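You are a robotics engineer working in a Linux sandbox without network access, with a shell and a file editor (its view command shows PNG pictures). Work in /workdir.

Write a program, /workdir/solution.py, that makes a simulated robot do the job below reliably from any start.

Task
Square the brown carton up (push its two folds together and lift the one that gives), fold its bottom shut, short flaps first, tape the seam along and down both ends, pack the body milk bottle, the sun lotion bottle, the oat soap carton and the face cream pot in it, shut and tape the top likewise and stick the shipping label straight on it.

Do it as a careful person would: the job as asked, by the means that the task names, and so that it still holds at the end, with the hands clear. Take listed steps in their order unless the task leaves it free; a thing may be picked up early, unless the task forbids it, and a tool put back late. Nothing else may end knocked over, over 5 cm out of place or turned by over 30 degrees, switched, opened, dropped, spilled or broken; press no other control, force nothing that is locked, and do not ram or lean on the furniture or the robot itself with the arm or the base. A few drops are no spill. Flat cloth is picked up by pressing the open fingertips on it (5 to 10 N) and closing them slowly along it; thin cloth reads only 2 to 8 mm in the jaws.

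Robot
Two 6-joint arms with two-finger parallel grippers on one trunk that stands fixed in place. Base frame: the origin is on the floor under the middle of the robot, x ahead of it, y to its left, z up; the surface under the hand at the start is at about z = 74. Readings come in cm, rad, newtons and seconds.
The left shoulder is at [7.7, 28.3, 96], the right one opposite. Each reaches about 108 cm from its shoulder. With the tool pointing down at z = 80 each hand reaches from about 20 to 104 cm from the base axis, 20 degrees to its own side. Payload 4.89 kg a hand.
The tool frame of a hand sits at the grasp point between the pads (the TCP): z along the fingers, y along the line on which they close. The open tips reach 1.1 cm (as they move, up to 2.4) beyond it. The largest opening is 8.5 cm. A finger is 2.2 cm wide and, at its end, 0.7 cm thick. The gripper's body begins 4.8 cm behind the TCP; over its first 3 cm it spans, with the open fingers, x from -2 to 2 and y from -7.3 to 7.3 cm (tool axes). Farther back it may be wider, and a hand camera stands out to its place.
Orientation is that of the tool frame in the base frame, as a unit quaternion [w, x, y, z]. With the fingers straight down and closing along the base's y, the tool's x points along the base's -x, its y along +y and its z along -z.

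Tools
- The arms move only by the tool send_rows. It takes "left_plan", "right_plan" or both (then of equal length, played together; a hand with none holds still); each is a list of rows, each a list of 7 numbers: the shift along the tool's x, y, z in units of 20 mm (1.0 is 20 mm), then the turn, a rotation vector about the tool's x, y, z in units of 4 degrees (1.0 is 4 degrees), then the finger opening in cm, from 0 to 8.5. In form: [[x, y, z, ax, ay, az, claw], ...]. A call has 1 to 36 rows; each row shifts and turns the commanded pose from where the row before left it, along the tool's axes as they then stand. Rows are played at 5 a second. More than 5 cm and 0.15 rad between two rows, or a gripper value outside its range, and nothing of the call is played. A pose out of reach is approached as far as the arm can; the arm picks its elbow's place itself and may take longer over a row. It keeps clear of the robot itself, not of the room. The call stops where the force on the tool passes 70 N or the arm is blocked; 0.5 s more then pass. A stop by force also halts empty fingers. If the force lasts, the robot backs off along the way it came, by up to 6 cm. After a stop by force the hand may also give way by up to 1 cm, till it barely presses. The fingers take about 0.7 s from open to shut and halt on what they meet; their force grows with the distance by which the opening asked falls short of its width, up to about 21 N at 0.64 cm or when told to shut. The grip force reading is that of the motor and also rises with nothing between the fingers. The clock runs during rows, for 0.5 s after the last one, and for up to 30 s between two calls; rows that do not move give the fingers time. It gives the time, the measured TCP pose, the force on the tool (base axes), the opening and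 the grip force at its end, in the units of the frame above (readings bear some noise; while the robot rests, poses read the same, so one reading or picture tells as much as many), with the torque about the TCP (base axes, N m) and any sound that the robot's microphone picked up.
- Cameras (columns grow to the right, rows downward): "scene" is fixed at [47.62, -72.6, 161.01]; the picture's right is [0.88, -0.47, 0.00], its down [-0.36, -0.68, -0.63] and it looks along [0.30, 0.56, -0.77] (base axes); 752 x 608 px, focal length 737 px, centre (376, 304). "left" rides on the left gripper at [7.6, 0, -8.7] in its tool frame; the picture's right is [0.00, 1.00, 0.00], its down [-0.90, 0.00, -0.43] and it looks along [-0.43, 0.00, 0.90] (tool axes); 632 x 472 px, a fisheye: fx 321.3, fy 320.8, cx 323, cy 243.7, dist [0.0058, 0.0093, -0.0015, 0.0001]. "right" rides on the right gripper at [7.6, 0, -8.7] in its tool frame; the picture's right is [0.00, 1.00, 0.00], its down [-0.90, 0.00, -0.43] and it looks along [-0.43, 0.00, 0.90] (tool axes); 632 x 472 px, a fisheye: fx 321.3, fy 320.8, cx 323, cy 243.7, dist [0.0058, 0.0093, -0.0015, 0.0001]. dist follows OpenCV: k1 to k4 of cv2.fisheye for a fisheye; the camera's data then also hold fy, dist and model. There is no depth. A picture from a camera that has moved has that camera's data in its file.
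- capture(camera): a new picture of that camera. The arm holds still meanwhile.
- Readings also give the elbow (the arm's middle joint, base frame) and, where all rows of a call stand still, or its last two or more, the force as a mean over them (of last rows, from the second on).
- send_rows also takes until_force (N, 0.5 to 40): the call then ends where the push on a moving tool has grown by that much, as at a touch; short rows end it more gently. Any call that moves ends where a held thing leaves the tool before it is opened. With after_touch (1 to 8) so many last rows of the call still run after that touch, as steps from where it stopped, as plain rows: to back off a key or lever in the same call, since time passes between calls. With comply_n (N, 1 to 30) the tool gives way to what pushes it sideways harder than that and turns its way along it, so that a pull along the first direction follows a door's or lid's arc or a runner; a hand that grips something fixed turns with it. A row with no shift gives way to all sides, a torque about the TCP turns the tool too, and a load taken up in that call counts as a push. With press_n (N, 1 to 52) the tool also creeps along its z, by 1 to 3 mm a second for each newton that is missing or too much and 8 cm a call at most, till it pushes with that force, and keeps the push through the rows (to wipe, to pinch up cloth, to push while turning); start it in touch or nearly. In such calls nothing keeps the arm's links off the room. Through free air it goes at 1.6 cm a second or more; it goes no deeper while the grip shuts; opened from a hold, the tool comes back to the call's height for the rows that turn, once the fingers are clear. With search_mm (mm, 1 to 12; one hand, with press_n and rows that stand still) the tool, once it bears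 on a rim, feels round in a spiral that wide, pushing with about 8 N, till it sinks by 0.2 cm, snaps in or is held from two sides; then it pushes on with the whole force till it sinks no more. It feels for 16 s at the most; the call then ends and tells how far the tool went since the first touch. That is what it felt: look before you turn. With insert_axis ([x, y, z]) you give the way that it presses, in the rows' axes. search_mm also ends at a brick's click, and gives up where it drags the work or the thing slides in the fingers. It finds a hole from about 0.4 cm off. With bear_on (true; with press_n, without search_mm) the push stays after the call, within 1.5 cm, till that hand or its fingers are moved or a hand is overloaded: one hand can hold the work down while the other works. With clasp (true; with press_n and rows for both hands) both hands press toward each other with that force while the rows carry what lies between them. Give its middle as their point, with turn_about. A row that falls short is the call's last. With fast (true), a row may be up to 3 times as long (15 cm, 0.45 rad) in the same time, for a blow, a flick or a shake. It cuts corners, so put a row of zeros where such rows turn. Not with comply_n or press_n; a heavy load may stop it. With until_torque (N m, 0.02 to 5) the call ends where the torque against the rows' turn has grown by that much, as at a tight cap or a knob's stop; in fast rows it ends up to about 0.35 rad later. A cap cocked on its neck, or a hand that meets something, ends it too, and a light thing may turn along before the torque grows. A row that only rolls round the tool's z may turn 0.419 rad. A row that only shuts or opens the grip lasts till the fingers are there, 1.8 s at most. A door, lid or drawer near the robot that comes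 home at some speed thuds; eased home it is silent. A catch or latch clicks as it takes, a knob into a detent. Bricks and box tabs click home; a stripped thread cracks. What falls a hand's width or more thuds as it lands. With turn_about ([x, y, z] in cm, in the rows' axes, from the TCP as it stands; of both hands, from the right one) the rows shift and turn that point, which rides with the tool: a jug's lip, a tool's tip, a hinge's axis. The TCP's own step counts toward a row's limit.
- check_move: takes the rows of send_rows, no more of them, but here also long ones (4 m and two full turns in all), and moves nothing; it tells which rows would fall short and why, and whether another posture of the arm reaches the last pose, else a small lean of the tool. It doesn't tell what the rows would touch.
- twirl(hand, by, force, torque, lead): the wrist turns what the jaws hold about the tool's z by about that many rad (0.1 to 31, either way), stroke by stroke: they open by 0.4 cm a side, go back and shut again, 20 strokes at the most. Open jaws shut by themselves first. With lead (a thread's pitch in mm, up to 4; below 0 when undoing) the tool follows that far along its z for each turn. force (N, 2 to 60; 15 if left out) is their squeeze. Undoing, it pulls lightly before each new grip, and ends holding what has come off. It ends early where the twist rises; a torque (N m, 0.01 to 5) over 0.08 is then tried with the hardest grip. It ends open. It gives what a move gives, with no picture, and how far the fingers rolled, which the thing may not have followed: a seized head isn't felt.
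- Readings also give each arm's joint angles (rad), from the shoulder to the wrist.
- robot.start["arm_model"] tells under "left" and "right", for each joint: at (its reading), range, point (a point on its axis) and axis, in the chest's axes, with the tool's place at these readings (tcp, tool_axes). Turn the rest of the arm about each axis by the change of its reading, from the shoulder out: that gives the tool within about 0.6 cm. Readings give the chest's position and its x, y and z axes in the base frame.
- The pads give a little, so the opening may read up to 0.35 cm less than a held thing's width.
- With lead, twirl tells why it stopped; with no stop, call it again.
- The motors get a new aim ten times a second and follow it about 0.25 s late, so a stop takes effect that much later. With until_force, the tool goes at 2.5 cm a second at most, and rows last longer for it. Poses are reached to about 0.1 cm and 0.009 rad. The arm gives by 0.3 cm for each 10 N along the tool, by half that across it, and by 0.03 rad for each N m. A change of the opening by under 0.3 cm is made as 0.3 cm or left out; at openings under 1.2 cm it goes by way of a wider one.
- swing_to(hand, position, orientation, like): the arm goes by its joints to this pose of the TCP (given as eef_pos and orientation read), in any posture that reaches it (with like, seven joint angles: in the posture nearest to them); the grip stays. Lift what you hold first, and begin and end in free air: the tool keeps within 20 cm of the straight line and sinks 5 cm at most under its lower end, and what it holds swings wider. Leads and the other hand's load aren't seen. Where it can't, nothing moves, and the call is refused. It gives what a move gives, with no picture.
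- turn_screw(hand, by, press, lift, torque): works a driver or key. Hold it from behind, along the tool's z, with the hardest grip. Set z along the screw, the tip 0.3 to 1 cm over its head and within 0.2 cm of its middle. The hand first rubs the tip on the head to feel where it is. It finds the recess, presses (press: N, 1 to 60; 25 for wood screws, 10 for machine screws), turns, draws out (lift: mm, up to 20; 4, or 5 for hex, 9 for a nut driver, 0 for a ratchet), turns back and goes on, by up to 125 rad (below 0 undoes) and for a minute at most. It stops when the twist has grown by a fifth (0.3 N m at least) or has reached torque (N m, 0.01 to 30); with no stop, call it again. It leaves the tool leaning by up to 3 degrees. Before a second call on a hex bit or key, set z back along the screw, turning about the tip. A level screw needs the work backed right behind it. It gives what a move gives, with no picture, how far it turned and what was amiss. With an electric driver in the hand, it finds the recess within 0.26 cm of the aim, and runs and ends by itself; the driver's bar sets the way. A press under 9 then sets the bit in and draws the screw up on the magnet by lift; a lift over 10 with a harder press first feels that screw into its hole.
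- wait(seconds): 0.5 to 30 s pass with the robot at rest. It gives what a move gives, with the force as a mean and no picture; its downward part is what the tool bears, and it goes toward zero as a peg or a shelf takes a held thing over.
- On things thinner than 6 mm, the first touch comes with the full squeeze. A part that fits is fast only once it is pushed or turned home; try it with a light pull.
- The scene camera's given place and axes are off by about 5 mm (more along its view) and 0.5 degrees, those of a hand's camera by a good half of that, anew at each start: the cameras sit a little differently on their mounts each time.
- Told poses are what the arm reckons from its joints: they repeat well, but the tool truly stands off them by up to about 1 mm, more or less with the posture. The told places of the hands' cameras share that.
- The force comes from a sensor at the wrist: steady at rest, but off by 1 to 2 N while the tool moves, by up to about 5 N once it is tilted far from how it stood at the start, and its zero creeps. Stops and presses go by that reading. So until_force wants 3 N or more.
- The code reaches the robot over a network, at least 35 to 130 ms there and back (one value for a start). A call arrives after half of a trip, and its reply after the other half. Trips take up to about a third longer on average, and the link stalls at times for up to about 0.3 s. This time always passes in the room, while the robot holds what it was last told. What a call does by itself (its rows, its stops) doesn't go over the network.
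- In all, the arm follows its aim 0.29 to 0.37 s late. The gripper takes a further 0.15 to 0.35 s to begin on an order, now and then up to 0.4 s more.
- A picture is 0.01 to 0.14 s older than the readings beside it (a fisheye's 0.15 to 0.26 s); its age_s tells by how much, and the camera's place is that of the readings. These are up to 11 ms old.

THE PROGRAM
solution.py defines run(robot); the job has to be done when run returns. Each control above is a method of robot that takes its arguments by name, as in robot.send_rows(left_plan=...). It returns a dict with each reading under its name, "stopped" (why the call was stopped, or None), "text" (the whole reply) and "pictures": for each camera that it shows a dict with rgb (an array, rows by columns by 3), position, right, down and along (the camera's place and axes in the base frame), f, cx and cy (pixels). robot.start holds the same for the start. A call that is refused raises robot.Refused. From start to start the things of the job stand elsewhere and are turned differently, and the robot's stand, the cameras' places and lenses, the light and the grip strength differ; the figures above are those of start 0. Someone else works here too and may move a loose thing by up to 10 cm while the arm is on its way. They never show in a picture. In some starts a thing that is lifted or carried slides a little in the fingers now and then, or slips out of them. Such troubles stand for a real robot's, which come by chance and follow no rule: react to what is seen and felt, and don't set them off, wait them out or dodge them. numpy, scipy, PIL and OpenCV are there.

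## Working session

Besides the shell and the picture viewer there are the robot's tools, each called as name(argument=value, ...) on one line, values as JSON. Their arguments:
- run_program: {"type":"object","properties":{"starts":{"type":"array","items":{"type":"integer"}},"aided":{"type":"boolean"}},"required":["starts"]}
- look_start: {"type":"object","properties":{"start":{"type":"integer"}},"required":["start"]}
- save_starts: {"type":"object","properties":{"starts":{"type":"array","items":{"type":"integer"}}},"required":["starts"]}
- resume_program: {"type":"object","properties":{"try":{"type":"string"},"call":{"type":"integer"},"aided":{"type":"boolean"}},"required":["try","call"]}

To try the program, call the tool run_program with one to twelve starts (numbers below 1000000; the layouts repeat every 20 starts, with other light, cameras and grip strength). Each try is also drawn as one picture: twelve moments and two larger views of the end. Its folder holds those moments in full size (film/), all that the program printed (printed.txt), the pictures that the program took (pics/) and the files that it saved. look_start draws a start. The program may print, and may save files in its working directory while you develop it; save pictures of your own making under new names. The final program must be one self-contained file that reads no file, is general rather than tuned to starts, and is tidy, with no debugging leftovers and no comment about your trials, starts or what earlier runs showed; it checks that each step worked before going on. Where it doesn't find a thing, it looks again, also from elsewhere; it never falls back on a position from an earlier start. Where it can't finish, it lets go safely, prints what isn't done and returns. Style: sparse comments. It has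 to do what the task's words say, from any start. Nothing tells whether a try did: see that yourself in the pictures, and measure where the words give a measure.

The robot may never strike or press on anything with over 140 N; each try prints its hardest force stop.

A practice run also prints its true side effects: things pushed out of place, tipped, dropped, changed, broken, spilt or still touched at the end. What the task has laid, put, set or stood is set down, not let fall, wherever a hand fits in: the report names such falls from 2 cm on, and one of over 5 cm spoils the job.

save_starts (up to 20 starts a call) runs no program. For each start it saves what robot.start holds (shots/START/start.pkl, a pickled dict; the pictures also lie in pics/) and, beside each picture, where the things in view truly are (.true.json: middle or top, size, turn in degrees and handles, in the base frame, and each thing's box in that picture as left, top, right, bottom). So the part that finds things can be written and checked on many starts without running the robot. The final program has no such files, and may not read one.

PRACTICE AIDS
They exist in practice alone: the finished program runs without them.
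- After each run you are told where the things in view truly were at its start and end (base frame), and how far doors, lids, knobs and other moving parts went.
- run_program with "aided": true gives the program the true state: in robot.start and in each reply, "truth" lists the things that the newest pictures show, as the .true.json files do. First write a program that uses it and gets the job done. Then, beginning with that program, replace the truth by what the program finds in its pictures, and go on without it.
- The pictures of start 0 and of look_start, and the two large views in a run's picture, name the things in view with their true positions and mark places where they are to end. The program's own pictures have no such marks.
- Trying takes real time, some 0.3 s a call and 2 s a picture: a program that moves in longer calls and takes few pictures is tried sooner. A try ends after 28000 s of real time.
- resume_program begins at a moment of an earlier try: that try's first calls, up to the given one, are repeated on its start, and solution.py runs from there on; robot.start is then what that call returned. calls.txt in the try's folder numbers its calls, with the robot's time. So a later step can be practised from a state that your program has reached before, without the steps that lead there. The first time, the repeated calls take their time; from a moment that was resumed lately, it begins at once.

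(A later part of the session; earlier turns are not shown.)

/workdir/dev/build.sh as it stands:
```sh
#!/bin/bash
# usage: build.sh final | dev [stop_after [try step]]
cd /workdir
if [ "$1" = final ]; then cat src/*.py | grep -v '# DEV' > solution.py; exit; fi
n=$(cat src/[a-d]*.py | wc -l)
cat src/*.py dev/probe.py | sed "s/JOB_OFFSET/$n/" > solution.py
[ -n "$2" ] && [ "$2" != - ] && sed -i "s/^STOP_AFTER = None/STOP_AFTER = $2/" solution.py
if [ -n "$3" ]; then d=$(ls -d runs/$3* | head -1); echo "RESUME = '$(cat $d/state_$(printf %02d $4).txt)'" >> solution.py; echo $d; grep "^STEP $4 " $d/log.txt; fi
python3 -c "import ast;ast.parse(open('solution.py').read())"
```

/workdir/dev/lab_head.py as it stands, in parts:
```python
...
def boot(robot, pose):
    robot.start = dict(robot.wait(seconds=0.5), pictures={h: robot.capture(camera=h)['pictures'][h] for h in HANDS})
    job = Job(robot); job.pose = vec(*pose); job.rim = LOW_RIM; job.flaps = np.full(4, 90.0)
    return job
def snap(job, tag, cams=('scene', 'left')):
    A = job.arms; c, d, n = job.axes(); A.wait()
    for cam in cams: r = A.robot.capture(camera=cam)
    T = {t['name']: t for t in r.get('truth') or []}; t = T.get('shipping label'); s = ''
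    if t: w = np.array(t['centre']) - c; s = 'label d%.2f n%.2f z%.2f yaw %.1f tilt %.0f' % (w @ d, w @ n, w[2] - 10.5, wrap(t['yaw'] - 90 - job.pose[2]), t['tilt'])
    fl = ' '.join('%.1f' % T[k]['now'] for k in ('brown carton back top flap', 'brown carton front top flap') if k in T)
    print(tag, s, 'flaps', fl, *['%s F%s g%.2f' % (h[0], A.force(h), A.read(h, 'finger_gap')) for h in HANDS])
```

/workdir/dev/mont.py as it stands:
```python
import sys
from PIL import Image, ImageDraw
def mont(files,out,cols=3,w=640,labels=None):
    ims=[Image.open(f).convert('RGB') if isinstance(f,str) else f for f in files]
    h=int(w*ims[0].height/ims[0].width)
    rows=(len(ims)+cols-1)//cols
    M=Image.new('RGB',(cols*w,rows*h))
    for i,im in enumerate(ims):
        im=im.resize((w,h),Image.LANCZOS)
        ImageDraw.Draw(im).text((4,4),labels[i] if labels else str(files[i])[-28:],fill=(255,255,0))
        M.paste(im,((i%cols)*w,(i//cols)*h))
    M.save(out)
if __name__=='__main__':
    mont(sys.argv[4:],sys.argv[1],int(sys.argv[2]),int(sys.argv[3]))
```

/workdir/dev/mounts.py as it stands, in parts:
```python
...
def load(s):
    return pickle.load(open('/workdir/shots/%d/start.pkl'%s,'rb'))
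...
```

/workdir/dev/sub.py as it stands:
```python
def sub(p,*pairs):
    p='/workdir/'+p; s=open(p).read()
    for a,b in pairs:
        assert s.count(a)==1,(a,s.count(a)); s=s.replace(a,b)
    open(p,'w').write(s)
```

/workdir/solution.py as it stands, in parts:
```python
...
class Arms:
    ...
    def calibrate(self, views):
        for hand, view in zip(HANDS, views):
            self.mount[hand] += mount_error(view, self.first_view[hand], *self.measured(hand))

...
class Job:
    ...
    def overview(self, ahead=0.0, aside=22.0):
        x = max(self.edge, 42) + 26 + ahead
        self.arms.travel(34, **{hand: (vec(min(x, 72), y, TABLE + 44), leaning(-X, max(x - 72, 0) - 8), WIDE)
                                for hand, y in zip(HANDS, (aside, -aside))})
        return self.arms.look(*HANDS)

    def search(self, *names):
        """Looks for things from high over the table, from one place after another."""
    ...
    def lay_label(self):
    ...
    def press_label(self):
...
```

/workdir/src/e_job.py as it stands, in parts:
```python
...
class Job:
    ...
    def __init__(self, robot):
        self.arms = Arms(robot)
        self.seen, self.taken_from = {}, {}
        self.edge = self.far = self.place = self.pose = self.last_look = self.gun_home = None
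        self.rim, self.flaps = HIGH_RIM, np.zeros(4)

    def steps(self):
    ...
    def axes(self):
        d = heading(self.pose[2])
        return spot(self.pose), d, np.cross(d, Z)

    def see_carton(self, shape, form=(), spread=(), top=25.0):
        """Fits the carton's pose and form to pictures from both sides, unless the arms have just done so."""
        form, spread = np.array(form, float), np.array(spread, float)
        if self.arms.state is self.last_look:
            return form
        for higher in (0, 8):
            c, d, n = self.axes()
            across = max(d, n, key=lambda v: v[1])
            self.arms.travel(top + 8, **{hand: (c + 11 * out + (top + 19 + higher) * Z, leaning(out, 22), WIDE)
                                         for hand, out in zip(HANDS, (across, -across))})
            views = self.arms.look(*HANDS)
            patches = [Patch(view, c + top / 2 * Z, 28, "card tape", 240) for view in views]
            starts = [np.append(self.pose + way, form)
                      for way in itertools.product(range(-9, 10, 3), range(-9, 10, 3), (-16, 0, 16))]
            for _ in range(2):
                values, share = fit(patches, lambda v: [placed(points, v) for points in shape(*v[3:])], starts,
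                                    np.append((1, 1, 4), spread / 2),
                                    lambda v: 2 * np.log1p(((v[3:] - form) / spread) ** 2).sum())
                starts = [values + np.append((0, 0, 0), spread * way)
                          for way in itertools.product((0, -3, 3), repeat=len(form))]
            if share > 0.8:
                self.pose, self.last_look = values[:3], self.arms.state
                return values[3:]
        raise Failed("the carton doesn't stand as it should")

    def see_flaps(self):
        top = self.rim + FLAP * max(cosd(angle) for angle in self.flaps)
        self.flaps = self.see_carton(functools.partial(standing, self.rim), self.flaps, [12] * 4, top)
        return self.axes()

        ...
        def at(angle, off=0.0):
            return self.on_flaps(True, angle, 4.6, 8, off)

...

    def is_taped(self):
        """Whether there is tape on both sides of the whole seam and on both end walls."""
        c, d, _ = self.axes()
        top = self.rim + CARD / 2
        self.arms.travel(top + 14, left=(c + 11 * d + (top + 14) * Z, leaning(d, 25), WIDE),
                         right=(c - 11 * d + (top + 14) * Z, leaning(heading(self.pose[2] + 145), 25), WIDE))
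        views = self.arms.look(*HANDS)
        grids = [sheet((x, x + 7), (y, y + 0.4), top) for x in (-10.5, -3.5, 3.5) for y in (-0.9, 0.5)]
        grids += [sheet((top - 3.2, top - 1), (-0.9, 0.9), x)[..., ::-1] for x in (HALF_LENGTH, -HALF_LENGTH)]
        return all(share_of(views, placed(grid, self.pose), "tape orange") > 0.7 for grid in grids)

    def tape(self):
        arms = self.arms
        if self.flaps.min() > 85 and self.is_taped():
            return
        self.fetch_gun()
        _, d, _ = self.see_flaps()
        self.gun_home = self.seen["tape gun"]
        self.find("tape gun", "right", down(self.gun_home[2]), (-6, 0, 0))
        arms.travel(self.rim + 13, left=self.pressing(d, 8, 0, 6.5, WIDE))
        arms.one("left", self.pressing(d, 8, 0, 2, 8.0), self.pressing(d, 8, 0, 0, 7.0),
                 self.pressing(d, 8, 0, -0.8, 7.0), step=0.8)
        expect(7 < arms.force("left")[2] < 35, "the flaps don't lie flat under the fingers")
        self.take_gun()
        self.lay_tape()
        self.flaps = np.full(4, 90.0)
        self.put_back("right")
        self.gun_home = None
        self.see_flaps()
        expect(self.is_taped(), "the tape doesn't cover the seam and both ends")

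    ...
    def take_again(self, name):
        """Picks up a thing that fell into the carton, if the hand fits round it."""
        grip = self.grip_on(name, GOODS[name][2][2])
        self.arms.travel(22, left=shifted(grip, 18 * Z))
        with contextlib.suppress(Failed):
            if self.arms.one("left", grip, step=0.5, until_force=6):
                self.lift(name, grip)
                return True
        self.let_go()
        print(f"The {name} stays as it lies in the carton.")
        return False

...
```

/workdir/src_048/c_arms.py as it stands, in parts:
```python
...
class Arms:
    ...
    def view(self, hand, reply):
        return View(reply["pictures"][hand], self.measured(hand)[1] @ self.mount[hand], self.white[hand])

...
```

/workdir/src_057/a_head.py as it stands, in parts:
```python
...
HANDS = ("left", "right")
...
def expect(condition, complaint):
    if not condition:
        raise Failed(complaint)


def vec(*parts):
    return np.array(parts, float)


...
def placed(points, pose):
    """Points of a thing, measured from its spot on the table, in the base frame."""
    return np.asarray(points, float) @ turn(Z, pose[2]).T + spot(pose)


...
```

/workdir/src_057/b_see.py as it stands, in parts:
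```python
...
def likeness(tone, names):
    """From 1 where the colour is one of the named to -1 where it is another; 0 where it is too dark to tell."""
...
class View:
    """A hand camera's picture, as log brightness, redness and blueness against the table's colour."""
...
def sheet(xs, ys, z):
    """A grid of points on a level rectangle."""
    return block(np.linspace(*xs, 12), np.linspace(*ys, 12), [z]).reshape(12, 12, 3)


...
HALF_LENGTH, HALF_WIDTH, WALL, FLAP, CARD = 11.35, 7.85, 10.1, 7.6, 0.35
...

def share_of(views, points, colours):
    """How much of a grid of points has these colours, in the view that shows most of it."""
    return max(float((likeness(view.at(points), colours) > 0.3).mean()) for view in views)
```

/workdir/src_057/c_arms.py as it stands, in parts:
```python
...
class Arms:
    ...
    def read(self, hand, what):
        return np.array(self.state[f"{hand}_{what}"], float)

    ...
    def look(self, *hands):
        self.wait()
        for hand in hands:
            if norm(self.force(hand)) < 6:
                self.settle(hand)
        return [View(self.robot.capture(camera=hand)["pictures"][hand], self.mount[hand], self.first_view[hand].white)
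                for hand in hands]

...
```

View /workdir/view/t.png

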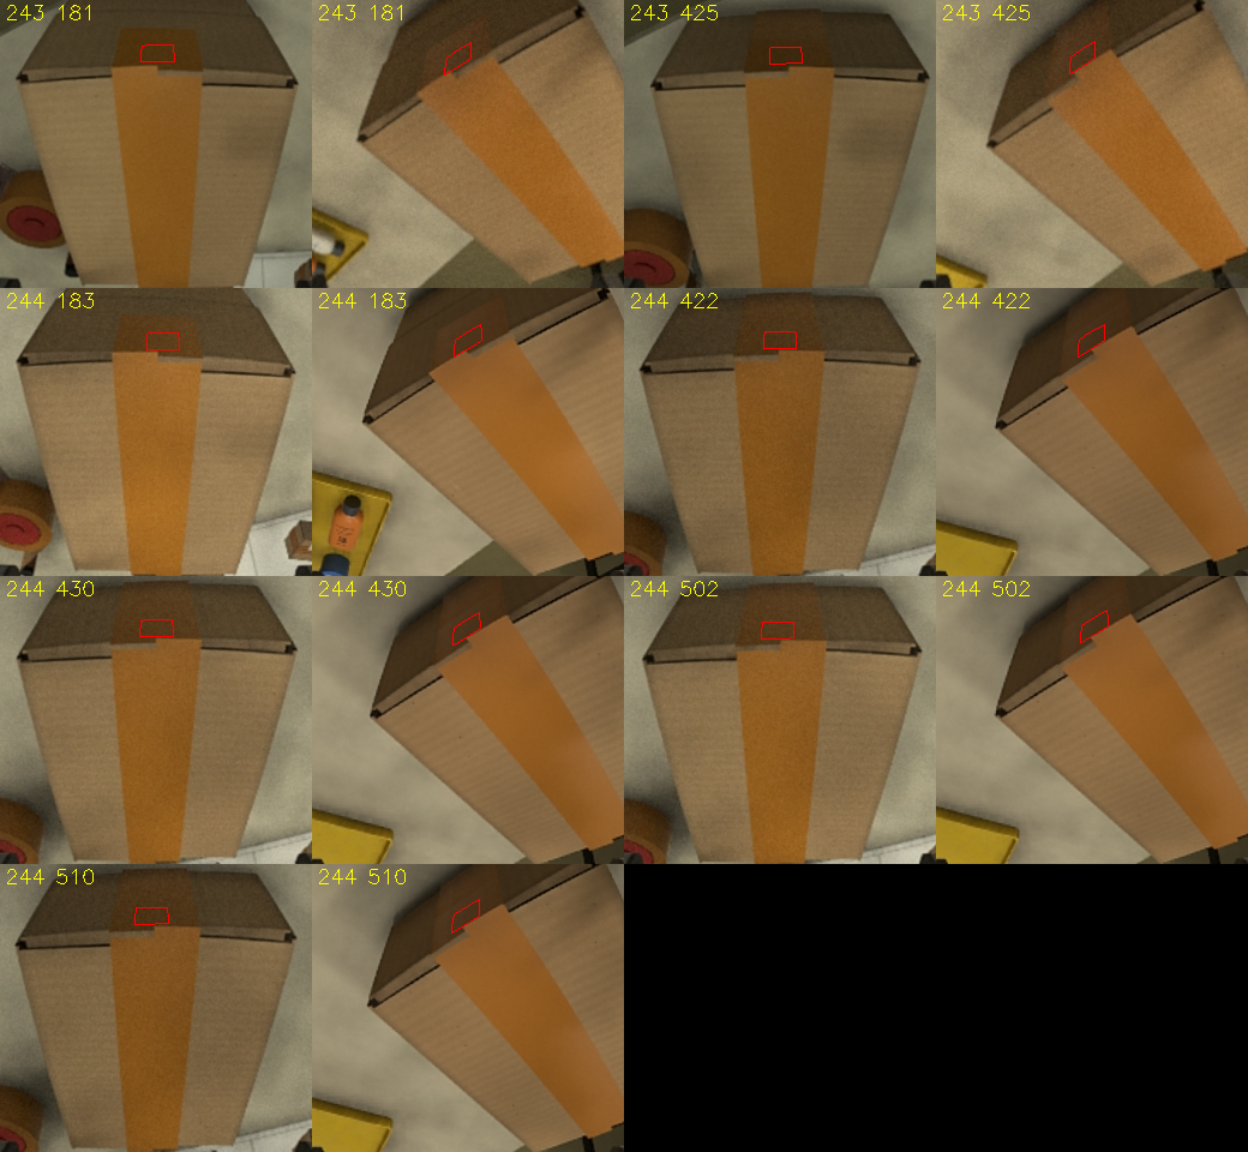

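```bash
cd /workdir && python3 - <<'EOF'
exec(open('dev/sub.py').read())
sub('src/e_job.py',('''        views = self.arms.look(*HANDS)
        grids = [sheet((x, x + 7), (y, y + 0.4), top) for x in (-10.5, -3.5, 3.5) for y in (-0.9, 0.5)]
        grids += [sheet((top - 3.2, top - 1), (-0.9, 0.9), x)[..., ::-1] for x in (HALF_LENGTH, -HALF_LENGTH)]
        return all(share_of(views, placed(grid, self.pose), "tape orange") > 0.7 for grid in grids)
''','''        return shows_tape(self.arms.look(*HANDS), self.pose, top)
'''),('''        """Whether there is tape on both sides of the whole seam and on both end walls."""
''',''))
sub('src/b_see.py',('''def share_of(views, points, colours):
    """How much of a grid of points has these colours, in the view that shows most of it."""
    return max(float((likeness(view.at(points), colours) > 0.3).mean()) for view in views)
''','''def shows_tape(views, pose, top):
    """Whether views of the near and the far end show tape on both sides of the whole seam and on both end walls."""
    def covered(x, y):
        points = placed(sheet((x, x + 7), (y, y + 0.4), top), pose)
        return max((likeness(view.at(points), "tape orange") > 0.3).mean() for view in views) > 0.7

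    def has_leg(view, x):
        """On a shaded wall the tape is only a little redder than the card beside it."""
        left, middle, right = (view.at(placed(sheet((top - 3.2, top - 1.5), (y - 1, y + 1), x)[..., ::-1], pose))
                               for y in (-5, 0, 5))
        return np.median(middle[..., 1]) - np.median([left[..., 1], right[..., 1]]) > 0.04

    return (all(covered(x, y) for x in (-10.5, -3.5, 3.5) for y in (-0.9, 0.5))
            and all(map(has_leg, views, (HALF_LENGTH, -HALF_LENGTH))))
'''))
EOF
grep -n share_of src/*.py
cat > dev/taped2.py <<'EOF'
import sys,glob,json,cv2,pickle,os
for f in sorted(glob.glob('/workdir/src/*.py')): exec(compile(open(f).read(),f,'exec'))
np.set_printoptions(precision=2, suppress=True, linewidth=200)
L=[]
for run,n,rim,pose,sh,vs,M in pickle.load(open('/tmp/taped.pkl','rb')):
    if sh<0.8: continue
    views=[View(v[0],m,v[2]) for v,m in zip(vs,M)]
    top=rim+CARD/2
    def leg(view, x):
        left, middle, right = (view.at(placed(sheet((top - 3.2, top - 1.5), (y - 1, y + 1), x)[..., ::-1], pose)) for y in (-5, 0, 5))
        return np.median(middle[..., 1]) - np.median([left[..., 1], right[..., 1]])
    l=vec(*map(leg,views,(HALF_LENGTH,-HALF_LENGTH))); ok=shows_tape(views,pose,top)
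    if not ok or l.min()<0.095: print(run[5:],n,l,ok)
    L.append(ok)
print(sum(L),len(L))
EOF
python3 dev/taped2.py; awk 'length>120' src/*.py
```

```text
056_start216 398 [0.   0.13] False
056_start216 407 [0.   0.13] False
057_start223 449 [0.18 0.09] True
058_start237 425 [0.2  0.09] True
060_start243 425 [0.19 0.09] True
060_start244 422 [0.16 0.08] True
060_start244 430 [0.16 0.08] True
060_start244 502 [0.16 0.08] True
060_start244 510 [0.16 0.08] True
61 63
```

```bash
cd /workdir && cat runs/060_start241/printed.txt | head -20; sed -n 165,292p runs/060_start241/calls.txt | cut -c1-200
```

```text
Trying again: the thing slipped out of the fingers
Trying again: the arm keeps stopping
The carton is packed, taped and labelled.
165 379.9 s send_rows
166 382.7 s send_rows
167 384.4 s send_rows
168 385.5 s wait
169 390.7 s send_rows
170 395.6 s send_rows
171 401.3 s send_rows
172 407.6 s send_rows
173 414.0 s send_rows
174 417.0 s send_rows
175 419.1 s send_rows
176 421.9 s send_rows
177 423.0 s wait
178 423.1 s capture
179 423.3 s capture
180 429.3 s send_rows
181 430.4 s wait
182 430.6 s capture
183 432.9 s send_rows
184 434.1 s wait
185 434.2 s capture
186 441.7 s send_rows
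187 442.9 s wait
188 443.0 s capture
189 443.2 s capture
190 447.0 s send_rows
191 448.1 s wait
192 448.2 s capture
193 452.5 s send_rows
194 455.2 s send_rows
195 457.6 s send_rows
196 458.7 s wait
197 458.8 s capture
198 462.8 s send_rows
199 464.5 s send_rows
200 465.6 s wait
201 470.4 s send_rows
202 475.4 s send_rows
203 477.1 s send_rows
204 478.2 s wait
205 478.4 s capture
206 480.4 s send_rows
207 481.5 s wait
208 484.3 s send_rows
209 485.4 s wait
210 488.9 s send_rows
211 491.7 s send_rows
212 493.1 s send_rows
213 494.2 s wait
214 496.9 s send_rows
215 498.6 s send_rows
216 499.8 s wait
217 504.8 s send_rows
218 506.7 s send_rows
219 513.5 s send_rows
220 516.4 s send_rows
221 517.6 s wait
222 519.4 s send_rows
223 520.5 s wait
224 522.8 s send_rows
225 526.6 s send_rows
226 527.5 s send_rows
227 528.5 s send_rows
228 529.4 s send_rows
229 530.4 s send_rows
230 531.3 s send_rows
231 532.3 s send_rows
232 533.2 s send_rows
233 534.2 s send_rows
234 535.1 s send_rows
235 536.1 s send_rows
236 537.0 s send_rows
237 539.4 s send_rows
238 541.2 s send_rows
239 542.7 s send_rows
240 549.1 s send_rows
241 552.0 s send_rows
242 553.6 s send_rows
243 555.2 s send_rows
244 560.3 s send_rows
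245 561.5 s wait
246 561.6 s capture
247 561.8 s capture
248 566.5 s send_rows
249 567.7 s wait
250 567.9 s capture
251 568.1 s capture
252 574.9 s send_rows
253 576.0 s wait
254 576.1 s capture
255 578.1 s send_rows
256 579.2 s wait
257 579.4 s capture
258 586.8 s send_rows
259 587.9 s wait
260 588.0 s capture
261 588.2 s capture
262 592.5 s send_rows
263 593.5 s send_rows
264 595.2 s send_rows
265 601.2 s send_rows
266 602.3 s send_rows
267 603.4 s send_rows
268 605.1 s send_rows
269 607.3 s send_rows
270 609.3 s send_rows
271 610.4 s wait
272 610.5 s capture
273 610.7 s capture
274 614.5 s send_rows
275 615.6 s send_rows
276 617.4 s send_rows
277 623.9 s send_rows
278 625.1 s send_rows
279 626.6 s send_rows
280 629.2 s send_rows
281 631.1 s send_rows
282 632.3 s wait
283 632.4 s capture
284 632.5 s capture
285 635.1 s send_rows
286 637.4 s send_rows
287 641.4 s send_rows
288 646.0 s wait
289 649.7 s send_rows
290 651.7 s send_rows
291 652.8 s wait
292 652.9 s capture
```

```bash
cd /workdir && ls runs/060_start241/pics | grep png | awk -F_ '$1>=120 && $1<=295' | tr '\n' ' '; python3 dev/mont.py view/m.png 5 380 $(ls runs/060_start241/pics/*.png | awk -F'[/_]' '$5>=135 && $5<=295'); ls runs/060_start241/film
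```

```text
120_right.png 123_right.png 129_right.png 138_left.png 142_left.png 178_left.png 179_right.png 182_left.png 183_right.png 187_left.png 188_right.png 191_right.png 194_right.png 198_left.png 199_right.png 216_left.png 217_right.png 220_right.png 223_right.png 227_left.png 228_right.png 231_right.png 236_right.png 245_left.png 289_left.png 290_right.png 293_left.png 294_right.png 00_0s.png
01_39s.png
02_83s.png
03_121s.png
04_184s.png
05_266s.png
06_370s.png
07_518s.png
08_716s.png
09_841s.png
10_986s.png
11_1115s.png
```

View /workdir/view/m.png

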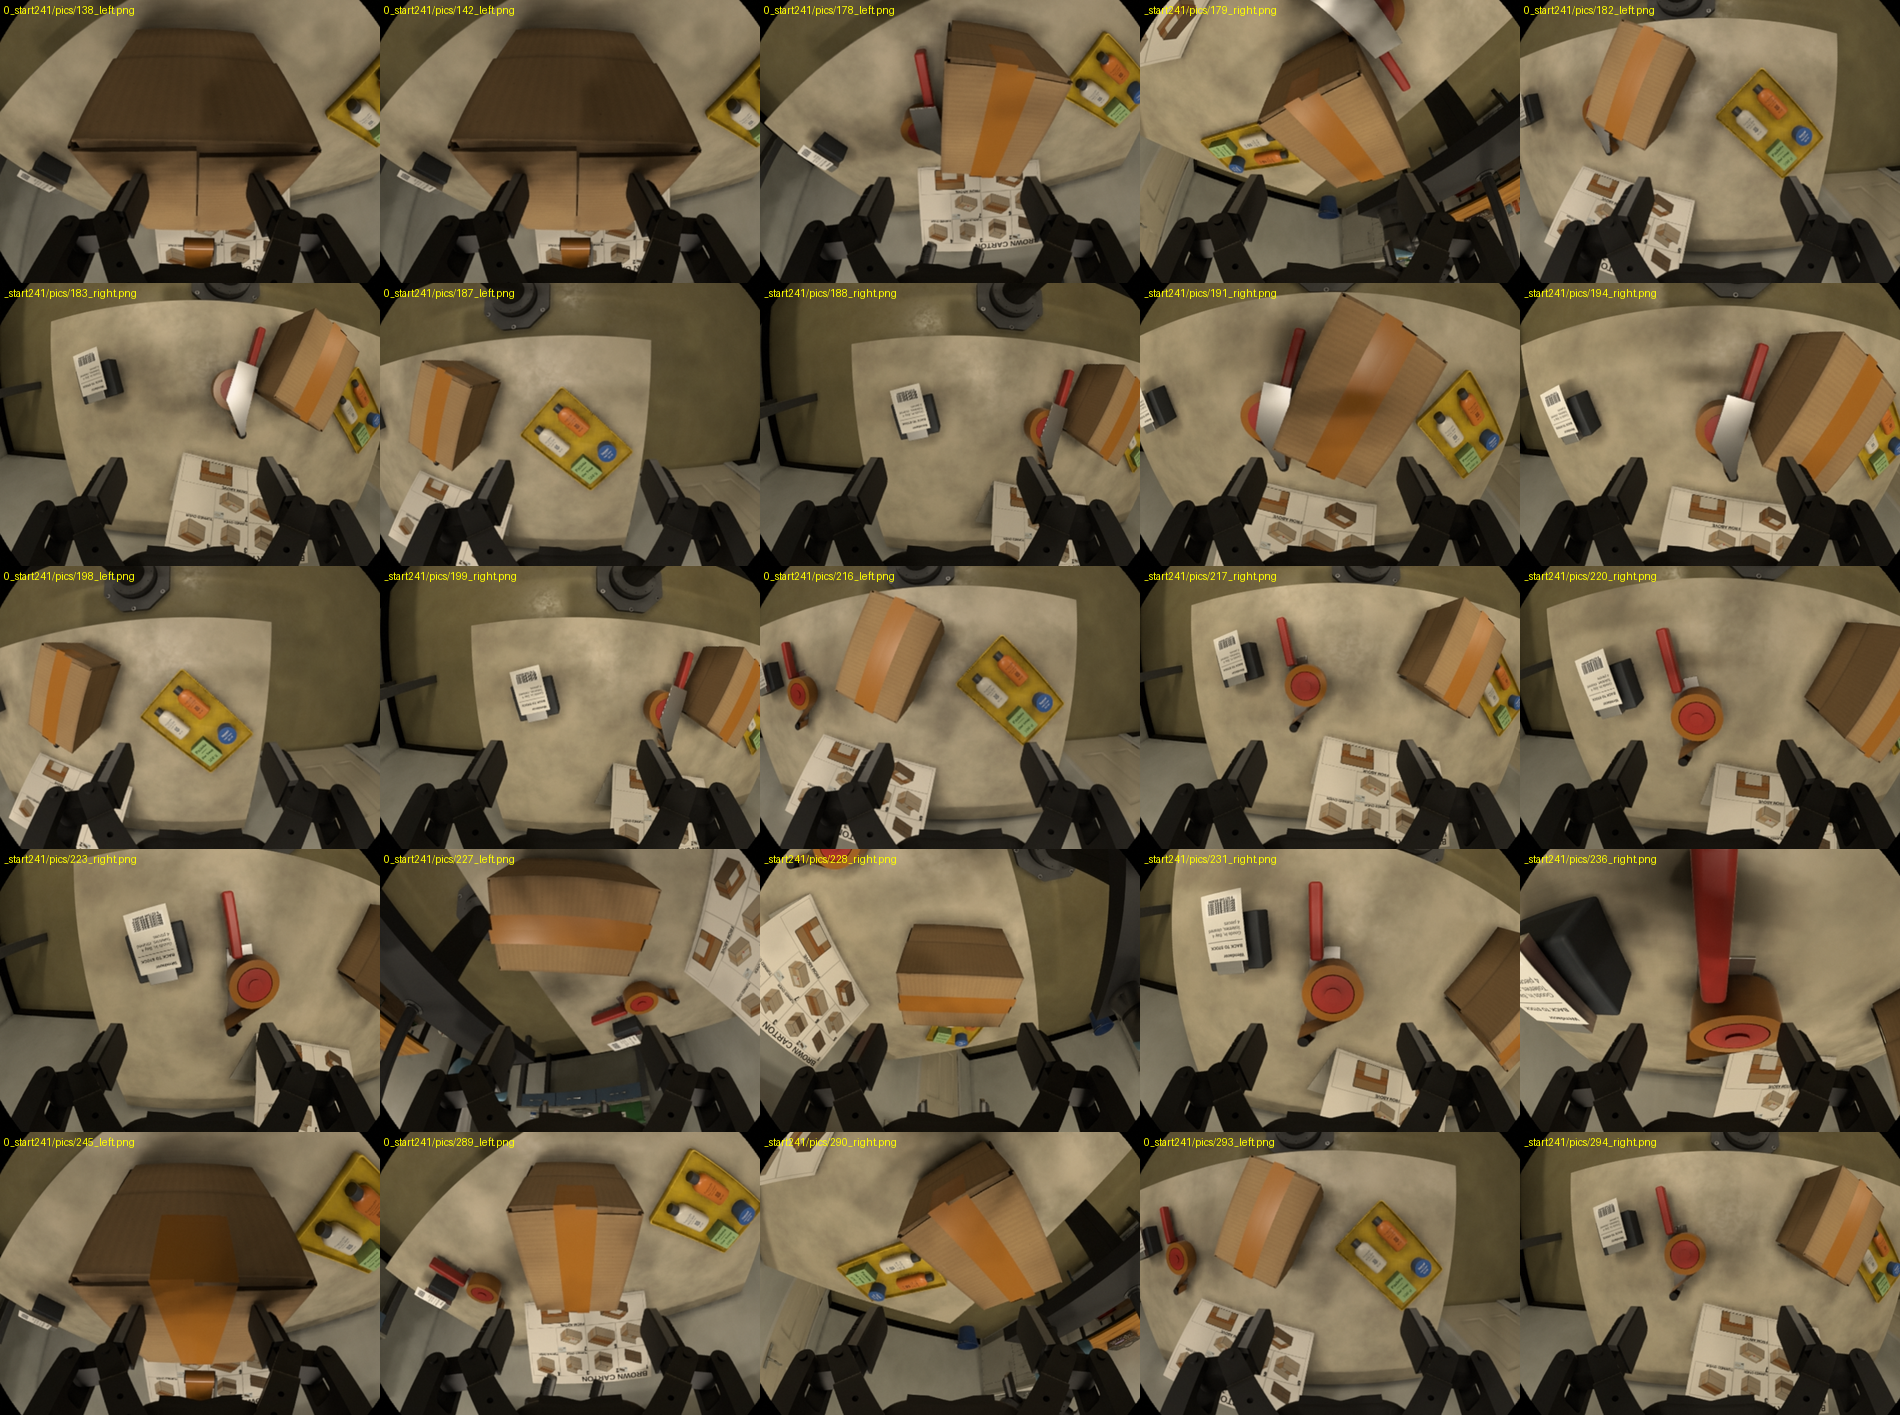

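```bash
cd /workdir && paste <(grep capture runs/060_start241/calls.txt | awk '{print $1,$2}') <(ls runs/060_start241/pics | grep png | grep -v ^000) | sed -n 18,52p; head -3 runs/060_start241/calls.txt; cat dev/lab_head.py; ls dev
```

```text
93 230.0	120_right.png
96 235.2	123_right.png
101 245.8	129_right.png
109 264.9	138_left.png
112 267.1	142_left.png
144 338.6	178_left.png
145 338.7	179_right.png
148 345.2	182_left.png
149 345.3	183_right.png
152 351.7	187_left.png
153 351.9	188_right.png
156 359.0	191_right.png
159 362.6	194_right.png
162 369.8	198_left.png
163 370.0	199_right.png
178 423.1	216_left.png
179 423.3	217_right.png
182 430.6	220_right.png
185 434.2	223_right.png
188 443.0	227_left.png
189 443.2	228_right.png
192 448.2	231_right.png
197 458.8	236_right.png
205 478.4	245_left.png
246 561.6	289_left.png
247 561.8	290_right.png
250 567.9	293_left.png
251 568.1	294_right.png
254 576.1	297_right.png
257 579.4	301_right.png
260 588.0	304_left.png
261 588.2	305_right.png
272 610.5	317_left.png
273 610.7	318_right.png
283 632.4	328_left.png
1 3.4 s send_rows
2 4.5 s wait
3 4.7 s capture

import sys
np.set_printoptions(precision=2, suppress=True, linewidth=200)
def boot(robot, pose):
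    robot.start = dict(robot.wait(seconds=0.5), pictures={h: robot.capture(camera=h)['pictures'][h] for h in HANDS})
    job = Job(robot); job.pose = vec(*pose); job.rim = LOW_RIM; job.flaps = np.full(4, 90.0)
    return job
def snap(job, tag, cams=('scene', 'left')):
    A = job.arms; c, d, n = job.axes(); A.wait()
    for cam in cams: r = A.robot.capture(camera=cam)
    T = {t['name']: t for t in r.get('truth') or []}; t = T.get('shipping label'); s = ''
    if t: w = np.array(t['centre']) - c; s = 'label d%.2f n%.2f z%.2f yaw %.1f tilt %.0f' % (w @ d, w @ n, w[2] - 10.5, wrap(t['yaw'] - 90 - job.pose[2]), t['tilt'])
    fl = ' '.join('%.1f' % T[k]['now'] for k in ('brown carton back top flap', 'brown carton front top flap') if k in T)
    print(tag, s, 'flaps', fl, *['%s F%s g%.2f' % (h[0], A.force(h), A.read(h, 'finger_gap')) for h in HANDS])
after_slip.txt
base.py
build.sh
cam.py
cfg.sh
common.py
dbg.py
dry.py
dry2.py
dry3.py
ends.py
ev.py
ev_all.py
ev_pot.py
ev_show.py
ev_tone.py
fake.py
falls.py
falls2.py
filt.py
final_049.py
final_057.py
geo.py
insp.py
k1.py
k2.py
k3.py
k4.py
kin.py
lab1.py
lab2.py
lab_head.py
labels.py
last.sh
lay.py
layouts.pkl
legs.py
lg.sh
mont.py
mounts.py
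mounts2.py
mounts3.py
mounts4.py
mounts5.py
moved.py
p1.py
probe.py
sub.py
t1.py
t10.py
t11.py
t12.py
t13.py
t14.py
t15.py
t16.py
t17.py
t18.py
t19.py
t2.py
t20.py
t21.py
t22.py
t23.py
t24.py
t25.py
t3.py
t4.py
t5.py
t6.py
t7.py
t8.py
t9.py
taped.py
taped2.py
taped3.py
tp.py
v1.py
v2.py
v3.py
v4.py
v5.py
v6.py
vg.py
vw.py
```

```bash
cd /workdir && python3 - <<'EOF'
exec(open('dev/sub.py').read())
sub('src/e_job.py',('''    def is_taped(self):
        c, d, _ = self.axes()
''','''    def is_taped(self):
        c, d, _ = self.see_flaps()
'''),('''        if self.flaps.min() > 85 and self.is_taped():
            return
''','''        with contextlib.suppress(Failed):
            if self.flaps.min() > 85 and self.is_taped():
                return
'''),('''        self.gun_home = None
        self.see_flaps()
        expect(self.is_taped()''','''        self.gun_home = None
        expect(self.is_taped()'''))
EOF
cat dev/lab2.py; sed -n 370,395p runs/060_start246/calls.txt
```

```text
def run(robot):
    job = boot(robot, (59.9, -0.15, 159.3)); A = job.arms; c, d, n = job.axes()
    A.aim['right'] = opened(A.aim['right'], 0.0)
    snap(job, 'lowered', ('scene', 'right', 'left'))
    A.one("left", job.pressing(n, 0, -0.5, 4, 6.0), job.pressing(n, 0, -1.3, 2, 6.0)); snap(job, 'over')
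    for h in (1.0, 0.4, 0.0, -0.5):
        A.one("left", job.pressing(n, 0, -1.3, h, 6.0), step=0.4); snap(job, 'tack %.1f' % h)
370 772.0 s capture
371 772.1 s capture
372 776.0 s send_rows
373 777.0 s wait
374 777.1 s capture
375 777.2 s capture
376 779.6 s send_rows
377 783.1 s send_rows
378 784.1 s wait
379 784.2 s capture
380 787.7 s send_rows
381 790.4 s send_rows
382 792.3 s send_rows
383 797.0 s send_rows
384 801.0 s send_rows
385 802.1 s wait
386 802.1 s capture
387 804.3 s send_rows
388 805.6 s send_rows
389 807.7 s send_rows
390 809.0 s send_rows
391 812.2 s send_rows
392 813.7 s send_rows
393 814.5 s send_rows
394 816.6 s send_rows
395 819.0 s send_rows
```

```bash
cd /workdir && cat > dev/lab3.py <<'EOF'
def run(robot):
    job = boot(robot, (60.4, 0.65, 159.3)); A = job.arms
    job.edge = 45; job.seen['label'] = vec(62.3, -50.9, 7)
    A.calibrate(job.overview())
    job.search('label')
    job.see_flaps(); print(job.pose)
    one = A.one
    def spy(hand, *poses, **k):
        r = one(hand, *poses, **k)
        if hand == 'right' and len(poses) == 2 and k.get('step') == 0.5 and poses[1][0][2] < 88 and poses[1][0][1] > -20: snap(job, 'lowered', ('scene', 'left', 'right'))
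        return r
    A.one = spy
    job.lay_label(); snap(job, 'laid')
    job.press_label(); snap(job, 'pressed')
EOF
cat src/*.py dev/lab_head.py dev/lab3.py | grep -v '# DEV' > solution.py; python3 -c "import ast;ast.parse(open('solution.py').read())"
```

```text
(no output)
```

resume_program(try="060_start246", call=375, aided=true)

```text
start 246: the program ran to its end; ended at 863 s after 58 calls; force stops 0; side effects: none; picture: runs/063_start246/film.png
truly, at the start (base frame, cm): brown carton middle [65.6, 1.6, 74.2], turned -116.0 degrees; body milk bottle middle [67.1, 38.4, 75.7], turned -2.0 degrees; brown carton inside top [61.6, 3.6, 81.8], turned -116.0 degrees; sun lotion bottle middle [75.5, 38.1, 75.7], turned -2.0 degrees; oat soap carton middle [66.7, 24.3, 75.9], turned -2.0 degrees; face cream pot middle [75.1, 24.1, 76.4], turned -2.0 degrees; shipping label middle [62.3, -50.9, 81.5], turned -83.0 degrees; brown carton back wall middle [58.9, -11.8, 75.1], turned to 178.0 degrees (shut 90.0, open 0.0); brown carton back bottom flap middle [51.0, -7.9, 75.1], turned to 0.0 degrees (shut 90.0, open 0.0); yellow kit tray middle [71.1, 31.7, 74.9], turned -2.0 degrees; brown carton back top flap middle [66.9, -15.8, 75.1], turned to 0.0 degrees (shut 90.0, open 0.0); brown carton front bottom flap middle [57.6, 5.5, 74.2], turned to 0.0 degrees (shut 90.0, open 0.0); brown carton left wall middle [67.1, 4.8, 74.8], turned to 2.0 degrees (shut 90.0, open 0.0); brown carton left bottom flap middle [59.5, 8.5, 74.8], turned to 0.0 degrees (shut 90.0, open 0.0); brown carton front top flap middle [73.5, -2.3, 74.2], turned to 0.0 degrees (shut 90.0, open 0.0); brown carton left top flap middle [74.7, 1.0, 74.8], turned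 to 0.0 degrees (shut 90.0, open 0.0)
truly, at the end (base frame, cm): brown carton middle [57.6, -7.1, 79.2], turned 160.0 degrees; shipping label middle [59.4, -2.8, 84.5], turned -110.0 degrees; brown carton back top flap middle [60.9, 3.9, 84.3], turned to 90.3 degrees (shut 90.0, open 0.0); brown carton front top flap middle [58.9, -3.6, 84.3], turned to 90.3 degrees (shut 90.0, open 0.0); brown carton right top flap middle [53.0, 2.8, 83.9], turned to 90.3 degrees (shut 90.0, open 0.0); brown carton left top flap middle [66.8, -2.5, 83.9], turned to 90.0 degrees (shut 90.0, open 0.0); brown carton back wall middle [62.2, 7.5, 79.2], turned to 92.6 degrees (shut 90.0, open 0.0); brown carton right wall middle [49.4, 4.0, 79.2], turned to 87.4 degrees (shut 90.0, open 0.0); brown carton left wall middle [70.4, -3.7, 79.2], turned to 87.4 degrees (shut 90.0, open 0.0); brown carton back bottom flap middle [60.9, 3.9, 74.2], turned to 90.0 degrees (shut 90.0, open 0.0); brown carton front bottom flap middle [58.9, -3.6, 74.2], turned to 90.0 degrees (shut 90.0, open 0.0); red tape gun middle [67.3, -32.7, 76.9], turned 15.0 degrees; yellow kit tray middle [71.1, 31.7, 74.9], turned -2.0 degrees; label feeder middle [64.8, -50.6, 77.7], turned -83.0 degrees
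truly, parts that move: brown carton back wall turns from 90 (shut) to 0 (open) degrees: 178 at the start, 45 to 178 on the way, 92.6 at the end; brown carton back bottom flap turns from 90 (shut) to 0 (open) degrees: 0 at the start, 0 to 90.4 on the way, 90 at the end; brown carton back top flap turns from 90 (shut) to 0 (open) degrees: 0 at the start, -104.4 to 90.3 on the way, 90.3 at the end; brown carton front bottom flap turns from 90 (shut) to 0 (open) degrees: 0 at the start, 0 to 90.3 on the way, 90 at the end; brown carton left wall turns from 90 (shut) to 0 (open) degrees: 2 at the start, 2 to 135 on the way, 87.4 at the end; brown carton left bottom flap turns from 90 (shut) to 0 (open) degrees: 0 at the start, -0.3 to 148.3 on the way, 89.7 at the end; brown carton front top flap turns from 90 (shut) to 0 (open) degrees: 0 at the start, -106.5 to 90.3 on the way, 90.3 at the end; brown carton left top flap turns from 90 (shut) to 0 (open) degrees: 0 at the start, 0 to 146.6 on the way, 90 at the end
[ 59.96   0.23 160.95]
lowered label d-0.49 n-2.83 z1.10 yaw -1.0 tilt 15 flaps 90.2 90.3 l F[-0.72 -0.65  0.97] g8.52 r F[-0.11  1.29  2.49] g0.03
laid label d-0.46 n-3.05 z0.20 yaw -1.0 tilt 6 flaps 90.3 90.3 l F[-2.15 -2.33 12.98] g6.12 r F[0.03 1.7  2.12] g0.99
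pressed label d-0.46 n-3.05 z0.00 yaw -1.0 tilt 0 flaps 90.3 90.3 l F[-0.35 -0.44  0.42] g8.52 r F[-0.15  1.31  2.43] g0.99
```

```bash
cd /workdir && dev/build.sh final && awk 'length>120' solution.py; python3 -c "import ast;ast.parse(open('solution.py').read())"; grep -c DEV solution.py; cp solution.py dev/final_064.py; rm -rf src_064; cp -r src src_064
```

```text
0
```

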